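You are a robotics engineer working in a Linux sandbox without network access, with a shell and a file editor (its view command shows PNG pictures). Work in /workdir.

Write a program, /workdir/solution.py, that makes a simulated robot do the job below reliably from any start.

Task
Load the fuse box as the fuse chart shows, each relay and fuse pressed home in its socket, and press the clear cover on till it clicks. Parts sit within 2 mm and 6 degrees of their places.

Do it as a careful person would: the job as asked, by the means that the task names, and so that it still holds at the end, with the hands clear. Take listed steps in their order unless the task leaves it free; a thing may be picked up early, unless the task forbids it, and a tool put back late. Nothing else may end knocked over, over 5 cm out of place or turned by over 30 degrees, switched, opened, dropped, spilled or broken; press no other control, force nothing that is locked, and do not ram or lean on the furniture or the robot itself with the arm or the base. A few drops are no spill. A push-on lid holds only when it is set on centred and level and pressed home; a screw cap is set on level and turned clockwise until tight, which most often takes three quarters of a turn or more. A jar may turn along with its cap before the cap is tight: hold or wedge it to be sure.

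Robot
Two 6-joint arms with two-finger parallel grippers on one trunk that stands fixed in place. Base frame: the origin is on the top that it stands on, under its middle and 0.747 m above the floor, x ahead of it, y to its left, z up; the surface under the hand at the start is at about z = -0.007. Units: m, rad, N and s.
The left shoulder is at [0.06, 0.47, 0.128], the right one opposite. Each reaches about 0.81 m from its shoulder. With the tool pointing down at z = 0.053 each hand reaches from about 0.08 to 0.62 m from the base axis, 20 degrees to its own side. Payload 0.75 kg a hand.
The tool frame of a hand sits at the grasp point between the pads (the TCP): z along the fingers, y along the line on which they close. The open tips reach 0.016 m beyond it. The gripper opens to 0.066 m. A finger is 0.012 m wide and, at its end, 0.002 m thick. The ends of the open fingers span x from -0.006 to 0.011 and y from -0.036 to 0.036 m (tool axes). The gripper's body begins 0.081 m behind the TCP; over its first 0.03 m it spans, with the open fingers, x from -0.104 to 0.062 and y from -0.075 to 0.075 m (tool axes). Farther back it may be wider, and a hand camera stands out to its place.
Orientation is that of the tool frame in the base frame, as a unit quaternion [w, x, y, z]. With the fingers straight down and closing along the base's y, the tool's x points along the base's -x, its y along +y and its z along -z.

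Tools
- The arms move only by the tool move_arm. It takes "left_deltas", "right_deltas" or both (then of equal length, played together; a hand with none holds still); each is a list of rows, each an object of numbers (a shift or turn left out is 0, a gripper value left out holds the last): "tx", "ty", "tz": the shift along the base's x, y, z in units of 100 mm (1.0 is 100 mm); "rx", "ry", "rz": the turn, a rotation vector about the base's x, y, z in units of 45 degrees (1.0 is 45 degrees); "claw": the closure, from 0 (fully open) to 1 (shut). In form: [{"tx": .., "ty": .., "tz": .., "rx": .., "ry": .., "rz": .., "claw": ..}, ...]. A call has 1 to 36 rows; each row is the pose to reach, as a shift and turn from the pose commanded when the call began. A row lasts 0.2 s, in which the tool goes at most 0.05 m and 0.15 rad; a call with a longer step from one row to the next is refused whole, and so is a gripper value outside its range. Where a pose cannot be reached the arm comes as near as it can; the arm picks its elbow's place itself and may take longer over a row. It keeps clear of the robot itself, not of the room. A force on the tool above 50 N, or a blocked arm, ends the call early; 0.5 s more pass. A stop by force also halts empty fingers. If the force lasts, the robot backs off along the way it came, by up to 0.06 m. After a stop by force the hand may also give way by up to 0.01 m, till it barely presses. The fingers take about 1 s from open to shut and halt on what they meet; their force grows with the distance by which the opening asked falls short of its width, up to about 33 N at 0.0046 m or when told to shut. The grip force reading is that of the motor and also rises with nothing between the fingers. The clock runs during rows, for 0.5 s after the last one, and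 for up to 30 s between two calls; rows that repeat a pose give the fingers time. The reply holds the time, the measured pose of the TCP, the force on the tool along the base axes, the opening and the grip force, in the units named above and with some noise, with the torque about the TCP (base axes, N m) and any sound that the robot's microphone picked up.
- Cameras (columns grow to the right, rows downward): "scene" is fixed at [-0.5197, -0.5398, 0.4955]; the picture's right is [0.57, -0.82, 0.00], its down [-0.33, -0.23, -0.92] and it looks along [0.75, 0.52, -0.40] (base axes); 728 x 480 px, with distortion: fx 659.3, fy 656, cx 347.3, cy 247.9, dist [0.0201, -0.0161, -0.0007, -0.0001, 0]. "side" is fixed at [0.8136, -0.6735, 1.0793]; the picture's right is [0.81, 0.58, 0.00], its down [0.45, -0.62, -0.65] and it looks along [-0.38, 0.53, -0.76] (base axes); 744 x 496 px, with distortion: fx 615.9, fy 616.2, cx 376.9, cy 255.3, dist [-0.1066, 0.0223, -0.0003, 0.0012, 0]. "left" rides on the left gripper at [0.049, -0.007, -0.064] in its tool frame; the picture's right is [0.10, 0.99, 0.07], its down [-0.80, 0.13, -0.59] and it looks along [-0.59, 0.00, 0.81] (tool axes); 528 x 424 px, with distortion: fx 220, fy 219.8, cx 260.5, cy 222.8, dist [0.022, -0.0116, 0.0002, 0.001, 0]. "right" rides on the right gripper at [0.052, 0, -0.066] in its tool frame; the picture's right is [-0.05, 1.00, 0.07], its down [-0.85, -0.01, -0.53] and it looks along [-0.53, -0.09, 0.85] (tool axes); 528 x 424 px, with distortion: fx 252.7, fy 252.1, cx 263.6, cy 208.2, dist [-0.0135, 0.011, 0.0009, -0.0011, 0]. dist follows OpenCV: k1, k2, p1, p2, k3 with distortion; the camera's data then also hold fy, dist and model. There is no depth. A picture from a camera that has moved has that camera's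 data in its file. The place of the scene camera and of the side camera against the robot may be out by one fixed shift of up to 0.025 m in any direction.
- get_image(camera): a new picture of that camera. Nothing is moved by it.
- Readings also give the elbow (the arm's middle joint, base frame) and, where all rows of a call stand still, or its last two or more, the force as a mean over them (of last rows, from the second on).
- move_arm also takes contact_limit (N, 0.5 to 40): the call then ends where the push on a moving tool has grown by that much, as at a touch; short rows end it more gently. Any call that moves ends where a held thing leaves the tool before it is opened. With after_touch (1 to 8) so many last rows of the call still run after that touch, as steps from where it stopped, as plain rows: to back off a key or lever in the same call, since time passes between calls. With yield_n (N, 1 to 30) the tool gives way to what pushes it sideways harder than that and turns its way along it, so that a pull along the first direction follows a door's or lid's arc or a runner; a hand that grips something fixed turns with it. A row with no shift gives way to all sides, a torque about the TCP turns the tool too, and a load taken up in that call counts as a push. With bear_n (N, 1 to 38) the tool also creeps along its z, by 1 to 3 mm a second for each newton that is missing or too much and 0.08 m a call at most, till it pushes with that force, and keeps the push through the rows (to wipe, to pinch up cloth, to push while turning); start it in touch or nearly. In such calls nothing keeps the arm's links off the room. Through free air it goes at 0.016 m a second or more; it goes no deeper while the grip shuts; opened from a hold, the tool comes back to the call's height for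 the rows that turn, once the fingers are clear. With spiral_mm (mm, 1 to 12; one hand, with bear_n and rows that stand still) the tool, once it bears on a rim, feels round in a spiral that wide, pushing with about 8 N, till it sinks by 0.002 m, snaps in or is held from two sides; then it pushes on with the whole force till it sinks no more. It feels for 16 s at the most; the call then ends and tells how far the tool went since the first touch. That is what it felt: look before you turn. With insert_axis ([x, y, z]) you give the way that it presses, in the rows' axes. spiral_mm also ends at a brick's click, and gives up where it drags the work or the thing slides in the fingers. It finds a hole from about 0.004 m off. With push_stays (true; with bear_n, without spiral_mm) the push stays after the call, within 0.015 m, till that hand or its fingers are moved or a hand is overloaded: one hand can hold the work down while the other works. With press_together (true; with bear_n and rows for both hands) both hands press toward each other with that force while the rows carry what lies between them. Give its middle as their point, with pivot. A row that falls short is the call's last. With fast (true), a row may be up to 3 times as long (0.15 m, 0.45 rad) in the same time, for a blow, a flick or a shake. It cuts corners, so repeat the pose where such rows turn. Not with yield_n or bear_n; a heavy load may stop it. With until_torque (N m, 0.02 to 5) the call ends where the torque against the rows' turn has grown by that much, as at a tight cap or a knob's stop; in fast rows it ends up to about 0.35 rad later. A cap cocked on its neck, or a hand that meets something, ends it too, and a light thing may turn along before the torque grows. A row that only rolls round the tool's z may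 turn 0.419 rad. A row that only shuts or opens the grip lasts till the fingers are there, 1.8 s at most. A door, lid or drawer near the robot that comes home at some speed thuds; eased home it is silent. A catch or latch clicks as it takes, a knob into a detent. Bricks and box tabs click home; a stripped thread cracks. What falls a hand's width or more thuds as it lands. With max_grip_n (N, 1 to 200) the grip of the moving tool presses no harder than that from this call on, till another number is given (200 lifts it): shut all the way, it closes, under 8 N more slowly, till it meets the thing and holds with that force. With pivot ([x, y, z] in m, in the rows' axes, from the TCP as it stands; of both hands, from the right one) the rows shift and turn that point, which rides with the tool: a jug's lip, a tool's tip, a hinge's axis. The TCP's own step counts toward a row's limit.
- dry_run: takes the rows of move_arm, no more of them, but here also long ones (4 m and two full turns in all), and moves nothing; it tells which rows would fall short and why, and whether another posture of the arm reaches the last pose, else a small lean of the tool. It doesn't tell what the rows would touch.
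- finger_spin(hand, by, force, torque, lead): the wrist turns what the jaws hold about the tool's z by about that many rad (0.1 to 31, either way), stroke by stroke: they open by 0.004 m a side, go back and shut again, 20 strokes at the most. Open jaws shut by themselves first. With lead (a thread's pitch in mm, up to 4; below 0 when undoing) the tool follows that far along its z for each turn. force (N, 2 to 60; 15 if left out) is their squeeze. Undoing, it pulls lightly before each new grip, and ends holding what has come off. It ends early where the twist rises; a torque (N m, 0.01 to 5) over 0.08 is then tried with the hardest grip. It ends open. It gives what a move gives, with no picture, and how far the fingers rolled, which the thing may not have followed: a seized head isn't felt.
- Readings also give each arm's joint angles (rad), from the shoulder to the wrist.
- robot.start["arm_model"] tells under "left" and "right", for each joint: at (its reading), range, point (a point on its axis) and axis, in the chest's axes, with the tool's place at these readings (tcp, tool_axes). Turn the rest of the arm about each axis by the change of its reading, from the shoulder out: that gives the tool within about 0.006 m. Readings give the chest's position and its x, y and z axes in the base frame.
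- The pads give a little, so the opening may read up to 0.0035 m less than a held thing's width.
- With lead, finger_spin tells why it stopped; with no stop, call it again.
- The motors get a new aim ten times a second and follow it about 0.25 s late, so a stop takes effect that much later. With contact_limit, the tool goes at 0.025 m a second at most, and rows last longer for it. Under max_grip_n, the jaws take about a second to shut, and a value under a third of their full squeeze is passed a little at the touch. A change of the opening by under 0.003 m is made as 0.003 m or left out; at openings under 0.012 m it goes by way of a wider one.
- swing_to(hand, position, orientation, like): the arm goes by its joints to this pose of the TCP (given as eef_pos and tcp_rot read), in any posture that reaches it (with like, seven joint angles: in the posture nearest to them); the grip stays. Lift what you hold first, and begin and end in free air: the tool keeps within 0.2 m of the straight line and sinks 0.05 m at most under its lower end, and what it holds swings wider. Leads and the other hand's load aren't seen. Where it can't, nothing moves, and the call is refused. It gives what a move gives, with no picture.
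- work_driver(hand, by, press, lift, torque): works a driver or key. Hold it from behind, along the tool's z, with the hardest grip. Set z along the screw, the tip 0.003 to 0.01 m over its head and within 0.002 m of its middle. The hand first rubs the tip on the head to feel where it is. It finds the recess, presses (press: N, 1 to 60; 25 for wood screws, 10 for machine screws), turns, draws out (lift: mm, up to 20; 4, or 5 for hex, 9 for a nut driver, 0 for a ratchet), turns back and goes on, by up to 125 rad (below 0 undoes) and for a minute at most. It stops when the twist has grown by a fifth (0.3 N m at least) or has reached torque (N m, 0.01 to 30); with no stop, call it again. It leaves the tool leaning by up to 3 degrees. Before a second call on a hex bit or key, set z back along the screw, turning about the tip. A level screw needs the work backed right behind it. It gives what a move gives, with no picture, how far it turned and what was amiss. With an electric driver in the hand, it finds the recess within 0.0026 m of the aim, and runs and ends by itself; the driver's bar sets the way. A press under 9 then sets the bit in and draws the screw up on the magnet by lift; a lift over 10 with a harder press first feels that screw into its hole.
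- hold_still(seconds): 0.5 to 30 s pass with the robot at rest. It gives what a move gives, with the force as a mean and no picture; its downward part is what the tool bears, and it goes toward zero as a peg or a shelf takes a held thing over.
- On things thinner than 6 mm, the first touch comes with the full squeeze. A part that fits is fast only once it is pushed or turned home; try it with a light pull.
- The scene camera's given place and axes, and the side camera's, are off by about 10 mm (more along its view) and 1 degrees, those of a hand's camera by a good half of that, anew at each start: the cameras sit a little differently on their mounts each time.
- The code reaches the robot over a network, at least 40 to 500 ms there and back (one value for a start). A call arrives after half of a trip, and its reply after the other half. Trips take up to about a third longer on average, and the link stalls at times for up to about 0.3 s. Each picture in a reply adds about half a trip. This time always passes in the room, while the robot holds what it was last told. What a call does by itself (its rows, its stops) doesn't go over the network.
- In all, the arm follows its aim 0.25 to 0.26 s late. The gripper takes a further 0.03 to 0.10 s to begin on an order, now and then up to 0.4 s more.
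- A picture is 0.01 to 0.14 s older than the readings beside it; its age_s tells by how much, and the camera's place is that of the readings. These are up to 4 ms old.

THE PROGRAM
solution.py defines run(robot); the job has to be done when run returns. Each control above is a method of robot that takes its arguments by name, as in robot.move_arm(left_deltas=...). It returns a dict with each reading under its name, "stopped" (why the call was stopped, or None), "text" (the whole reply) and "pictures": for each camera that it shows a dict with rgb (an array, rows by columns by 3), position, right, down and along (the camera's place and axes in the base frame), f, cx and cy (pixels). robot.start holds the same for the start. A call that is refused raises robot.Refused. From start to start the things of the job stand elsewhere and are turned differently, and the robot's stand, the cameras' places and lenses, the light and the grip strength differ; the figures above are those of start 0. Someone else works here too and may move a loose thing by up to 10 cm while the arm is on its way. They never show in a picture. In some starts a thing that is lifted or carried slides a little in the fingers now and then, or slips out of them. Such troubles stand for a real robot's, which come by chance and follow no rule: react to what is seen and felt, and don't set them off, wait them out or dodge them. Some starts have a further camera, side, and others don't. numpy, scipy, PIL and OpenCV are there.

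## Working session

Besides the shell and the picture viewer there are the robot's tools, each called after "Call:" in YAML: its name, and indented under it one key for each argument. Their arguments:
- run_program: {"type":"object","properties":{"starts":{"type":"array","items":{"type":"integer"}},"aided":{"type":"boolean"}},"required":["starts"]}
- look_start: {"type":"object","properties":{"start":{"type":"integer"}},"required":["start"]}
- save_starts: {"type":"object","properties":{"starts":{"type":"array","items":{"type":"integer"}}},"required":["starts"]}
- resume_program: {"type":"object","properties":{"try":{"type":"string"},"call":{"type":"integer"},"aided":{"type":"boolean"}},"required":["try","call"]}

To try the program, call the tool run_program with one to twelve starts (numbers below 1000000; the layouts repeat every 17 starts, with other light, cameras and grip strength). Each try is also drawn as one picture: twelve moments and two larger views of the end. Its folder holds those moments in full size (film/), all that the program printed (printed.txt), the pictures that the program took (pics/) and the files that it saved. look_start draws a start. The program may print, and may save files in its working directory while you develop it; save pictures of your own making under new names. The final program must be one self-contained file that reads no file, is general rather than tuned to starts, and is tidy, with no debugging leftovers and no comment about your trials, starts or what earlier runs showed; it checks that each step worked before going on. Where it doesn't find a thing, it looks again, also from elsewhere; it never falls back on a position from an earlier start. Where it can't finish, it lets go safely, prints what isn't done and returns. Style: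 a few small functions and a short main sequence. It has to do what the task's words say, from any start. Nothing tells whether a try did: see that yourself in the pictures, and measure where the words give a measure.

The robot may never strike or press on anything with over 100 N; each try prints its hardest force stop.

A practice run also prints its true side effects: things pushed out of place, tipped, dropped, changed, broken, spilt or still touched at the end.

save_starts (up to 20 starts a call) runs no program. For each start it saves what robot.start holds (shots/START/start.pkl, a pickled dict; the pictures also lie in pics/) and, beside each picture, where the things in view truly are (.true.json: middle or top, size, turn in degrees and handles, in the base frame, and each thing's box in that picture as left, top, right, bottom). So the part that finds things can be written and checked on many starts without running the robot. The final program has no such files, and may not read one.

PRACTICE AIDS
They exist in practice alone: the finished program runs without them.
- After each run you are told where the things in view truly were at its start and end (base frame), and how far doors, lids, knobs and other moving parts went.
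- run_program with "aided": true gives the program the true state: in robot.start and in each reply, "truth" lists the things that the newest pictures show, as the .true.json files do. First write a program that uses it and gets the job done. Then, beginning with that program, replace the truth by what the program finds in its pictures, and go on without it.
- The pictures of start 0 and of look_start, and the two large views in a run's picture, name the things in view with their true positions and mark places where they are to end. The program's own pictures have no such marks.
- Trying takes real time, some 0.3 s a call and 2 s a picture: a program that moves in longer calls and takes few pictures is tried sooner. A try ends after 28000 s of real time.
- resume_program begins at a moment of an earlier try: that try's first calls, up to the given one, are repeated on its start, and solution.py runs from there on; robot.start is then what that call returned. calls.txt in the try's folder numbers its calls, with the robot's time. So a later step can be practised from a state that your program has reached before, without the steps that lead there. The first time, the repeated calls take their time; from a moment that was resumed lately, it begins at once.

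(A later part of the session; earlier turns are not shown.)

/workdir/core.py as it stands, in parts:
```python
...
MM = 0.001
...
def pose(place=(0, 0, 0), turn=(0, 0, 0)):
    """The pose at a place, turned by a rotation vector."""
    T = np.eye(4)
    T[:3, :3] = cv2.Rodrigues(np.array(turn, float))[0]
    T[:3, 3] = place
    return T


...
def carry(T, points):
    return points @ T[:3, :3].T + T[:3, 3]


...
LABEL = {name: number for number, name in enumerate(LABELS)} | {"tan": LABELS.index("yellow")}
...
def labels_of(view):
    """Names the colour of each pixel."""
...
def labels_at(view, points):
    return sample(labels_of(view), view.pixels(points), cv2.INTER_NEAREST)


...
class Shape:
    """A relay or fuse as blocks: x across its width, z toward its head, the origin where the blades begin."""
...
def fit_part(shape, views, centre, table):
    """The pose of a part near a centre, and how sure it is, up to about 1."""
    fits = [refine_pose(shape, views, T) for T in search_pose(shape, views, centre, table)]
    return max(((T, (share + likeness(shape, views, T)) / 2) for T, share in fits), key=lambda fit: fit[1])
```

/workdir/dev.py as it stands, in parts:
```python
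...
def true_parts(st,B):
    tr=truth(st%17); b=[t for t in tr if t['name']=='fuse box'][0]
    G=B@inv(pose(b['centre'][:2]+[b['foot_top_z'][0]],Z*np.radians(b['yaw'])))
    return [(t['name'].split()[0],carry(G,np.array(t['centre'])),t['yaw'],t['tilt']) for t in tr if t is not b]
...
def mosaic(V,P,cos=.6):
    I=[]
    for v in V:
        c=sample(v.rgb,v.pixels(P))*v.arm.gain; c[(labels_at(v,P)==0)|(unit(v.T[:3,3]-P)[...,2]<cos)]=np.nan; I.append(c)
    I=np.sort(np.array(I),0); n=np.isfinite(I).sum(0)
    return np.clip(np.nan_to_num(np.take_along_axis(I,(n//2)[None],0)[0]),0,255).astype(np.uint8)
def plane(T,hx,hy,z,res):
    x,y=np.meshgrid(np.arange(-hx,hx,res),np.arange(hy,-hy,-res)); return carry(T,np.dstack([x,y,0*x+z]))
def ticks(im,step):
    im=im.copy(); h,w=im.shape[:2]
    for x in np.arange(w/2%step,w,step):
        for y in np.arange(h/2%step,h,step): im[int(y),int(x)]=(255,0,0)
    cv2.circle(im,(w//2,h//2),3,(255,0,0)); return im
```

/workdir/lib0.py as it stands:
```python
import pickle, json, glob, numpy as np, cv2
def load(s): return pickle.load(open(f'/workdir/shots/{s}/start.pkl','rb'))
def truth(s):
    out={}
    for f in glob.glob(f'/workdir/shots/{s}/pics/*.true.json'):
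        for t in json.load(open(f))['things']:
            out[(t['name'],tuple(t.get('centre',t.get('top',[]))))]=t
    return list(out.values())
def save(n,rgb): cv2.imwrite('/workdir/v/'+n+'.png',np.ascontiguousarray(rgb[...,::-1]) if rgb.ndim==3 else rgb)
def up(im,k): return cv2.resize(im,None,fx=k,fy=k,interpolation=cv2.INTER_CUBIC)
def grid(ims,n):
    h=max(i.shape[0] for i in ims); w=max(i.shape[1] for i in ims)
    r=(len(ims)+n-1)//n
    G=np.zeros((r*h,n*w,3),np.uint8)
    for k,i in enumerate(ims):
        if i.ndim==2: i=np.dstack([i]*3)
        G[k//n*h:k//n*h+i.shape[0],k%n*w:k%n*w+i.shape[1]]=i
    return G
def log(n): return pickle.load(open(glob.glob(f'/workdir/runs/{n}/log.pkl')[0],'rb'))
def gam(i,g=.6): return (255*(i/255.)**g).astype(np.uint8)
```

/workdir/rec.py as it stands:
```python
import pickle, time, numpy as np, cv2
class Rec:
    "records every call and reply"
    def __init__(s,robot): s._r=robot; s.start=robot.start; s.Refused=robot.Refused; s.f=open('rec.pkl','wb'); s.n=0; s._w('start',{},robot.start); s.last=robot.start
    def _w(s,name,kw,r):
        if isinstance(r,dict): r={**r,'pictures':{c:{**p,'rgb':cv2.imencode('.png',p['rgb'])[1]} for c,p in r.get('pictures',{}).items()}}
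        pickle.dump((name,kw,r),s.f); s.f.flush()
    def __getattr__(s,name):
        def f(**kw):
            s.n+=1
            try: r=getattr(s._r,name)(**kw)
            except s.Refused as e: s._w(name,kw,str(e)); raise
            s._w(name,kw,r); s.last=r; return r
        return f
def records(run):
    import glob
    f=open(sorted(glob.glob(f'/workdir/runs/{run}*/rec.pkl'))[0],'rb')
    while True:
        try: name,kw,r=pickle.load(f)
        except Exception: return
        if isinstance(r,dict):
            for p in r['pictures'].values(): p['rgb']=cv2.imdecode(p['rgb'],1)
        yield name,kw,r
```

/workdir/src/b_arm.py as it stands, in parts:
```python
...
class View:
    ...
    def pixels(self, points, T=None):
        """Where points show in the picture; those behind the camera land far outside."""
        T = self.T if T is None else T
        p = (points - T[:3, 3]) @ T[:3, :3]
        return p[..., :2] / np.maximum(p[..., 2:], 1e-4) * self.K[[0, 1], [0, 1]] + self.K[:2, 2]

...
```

View /workdir/v/a.png

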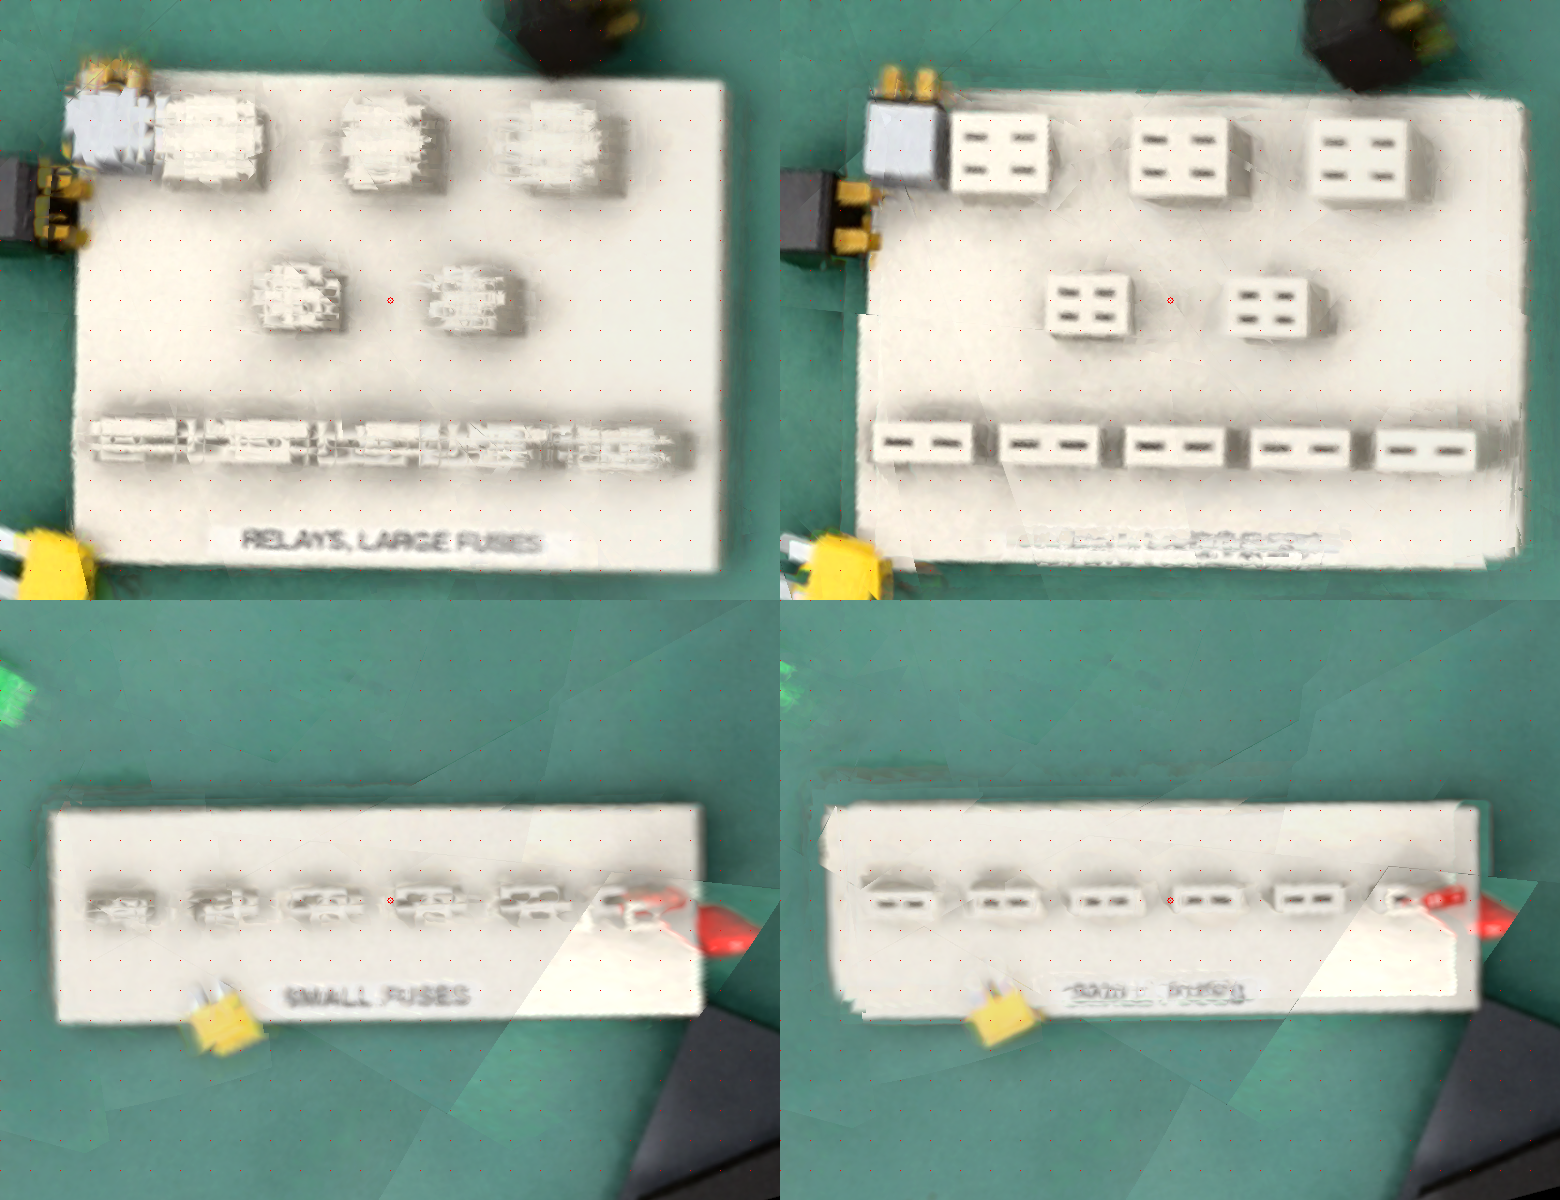

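```bash
cd /workdir && cat > t.py <<'E'
from dev import *
A,V,W,B,s=pickle.load(open('/tmp/c7.pkl','rb'))
P=true_parts(7,B); sh=Shape('large','yellow',s); w=[v for v in W if v.tag=='part7']
T,q=fit_part(sh,w[1:],P[6][1],B[2,3])
for v in V+W:
    if labels_at(v,carry(T,sh.centre)[None,None])[0,0] and norm(v.T[:3,3]-T[:3,3])<.35:
        m=labels_of(v)==LABEL['yellow']; u=v.pixels(carry(T,sh.centre)); n,l,st,c=cv2.connectedComponentsWithStats(np.uint8(m)); d=c[1:]-u; print(v.tag,v.arm.name,d[norm(d,axis=1).argmin()].round(1),v.q)
print([ (l['tag'],l['r']['time'],l['r']['left_contact_force'],l['pic']['age_s']) for l in lib0.log('004_start7')[17:21]])
A,V,B,s=pickle.load(open('/tmp/s12.pkl','rb')); z=B[2,3]; ims=[]
for h in (0,50,56,62,70,78): ims.append(ticks(lib0.gam(mosaic(V,plane(pose((.385,-.237,z),Z*np.radians(-91)),.14*s,.1*s,h*MM*s,s*MM/2),.5),.7),20))
save('a',grid(ims,3))
E
OMP_NUM_THREADS=1 python t.py
```

```text
box left [-0.1  1.3] [-0.7222  0.1067  1.8775 -0.6655  0.9044 -1.5269]
box left [0.6 0.9] [-0.8766  0.8067  0.6658 -0.2776  1.8761 -1.9993]
part2 left [-11.2   5.9] [-0.8339  0.7947  0.9505  0.1355  1.3025 -0.9057]
part7 left [3.2 5.2] [-0.7163  0.8596  0.7854  0.1034  1.8251  0.1478]
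part7 left [ 1.1 -0.2] [-0.7185  0.3928  1.4917  0.1987  1.1179 -0.9995]
part7 left [-0.1  0.4] [-0.7271  0.5198  1.2856  0.2218  1.4308 -2.0214]
part7 left [ 1.  -1.5] [-0.5768  0.4519  1.394  -0.2418  1.2746  1.3778]
part7 left [ 0.1 -1.8] [-0.5979  0.586   1.171  -0.16    1.5776  2.3391]
[('part3', 75.9, [-1.0, -1.4, 3.4], 0.08), ('part7', 85.8, [2.3, -3.0, -3.1], 0.08), ('part7', 90.9, [1.8, -0.2, 3.3], 0.066), ('part7', 95.9, [1.9, -0.3, 2.8], 0.065)]/workdir/core.py:487: RuntimeWarning: invalid value encountered in cast
  cv2.fillConvexPoly(free, cv2.convexHull(np.int32(view.pixels(carry(tool, np.array(points))))), 0)
```

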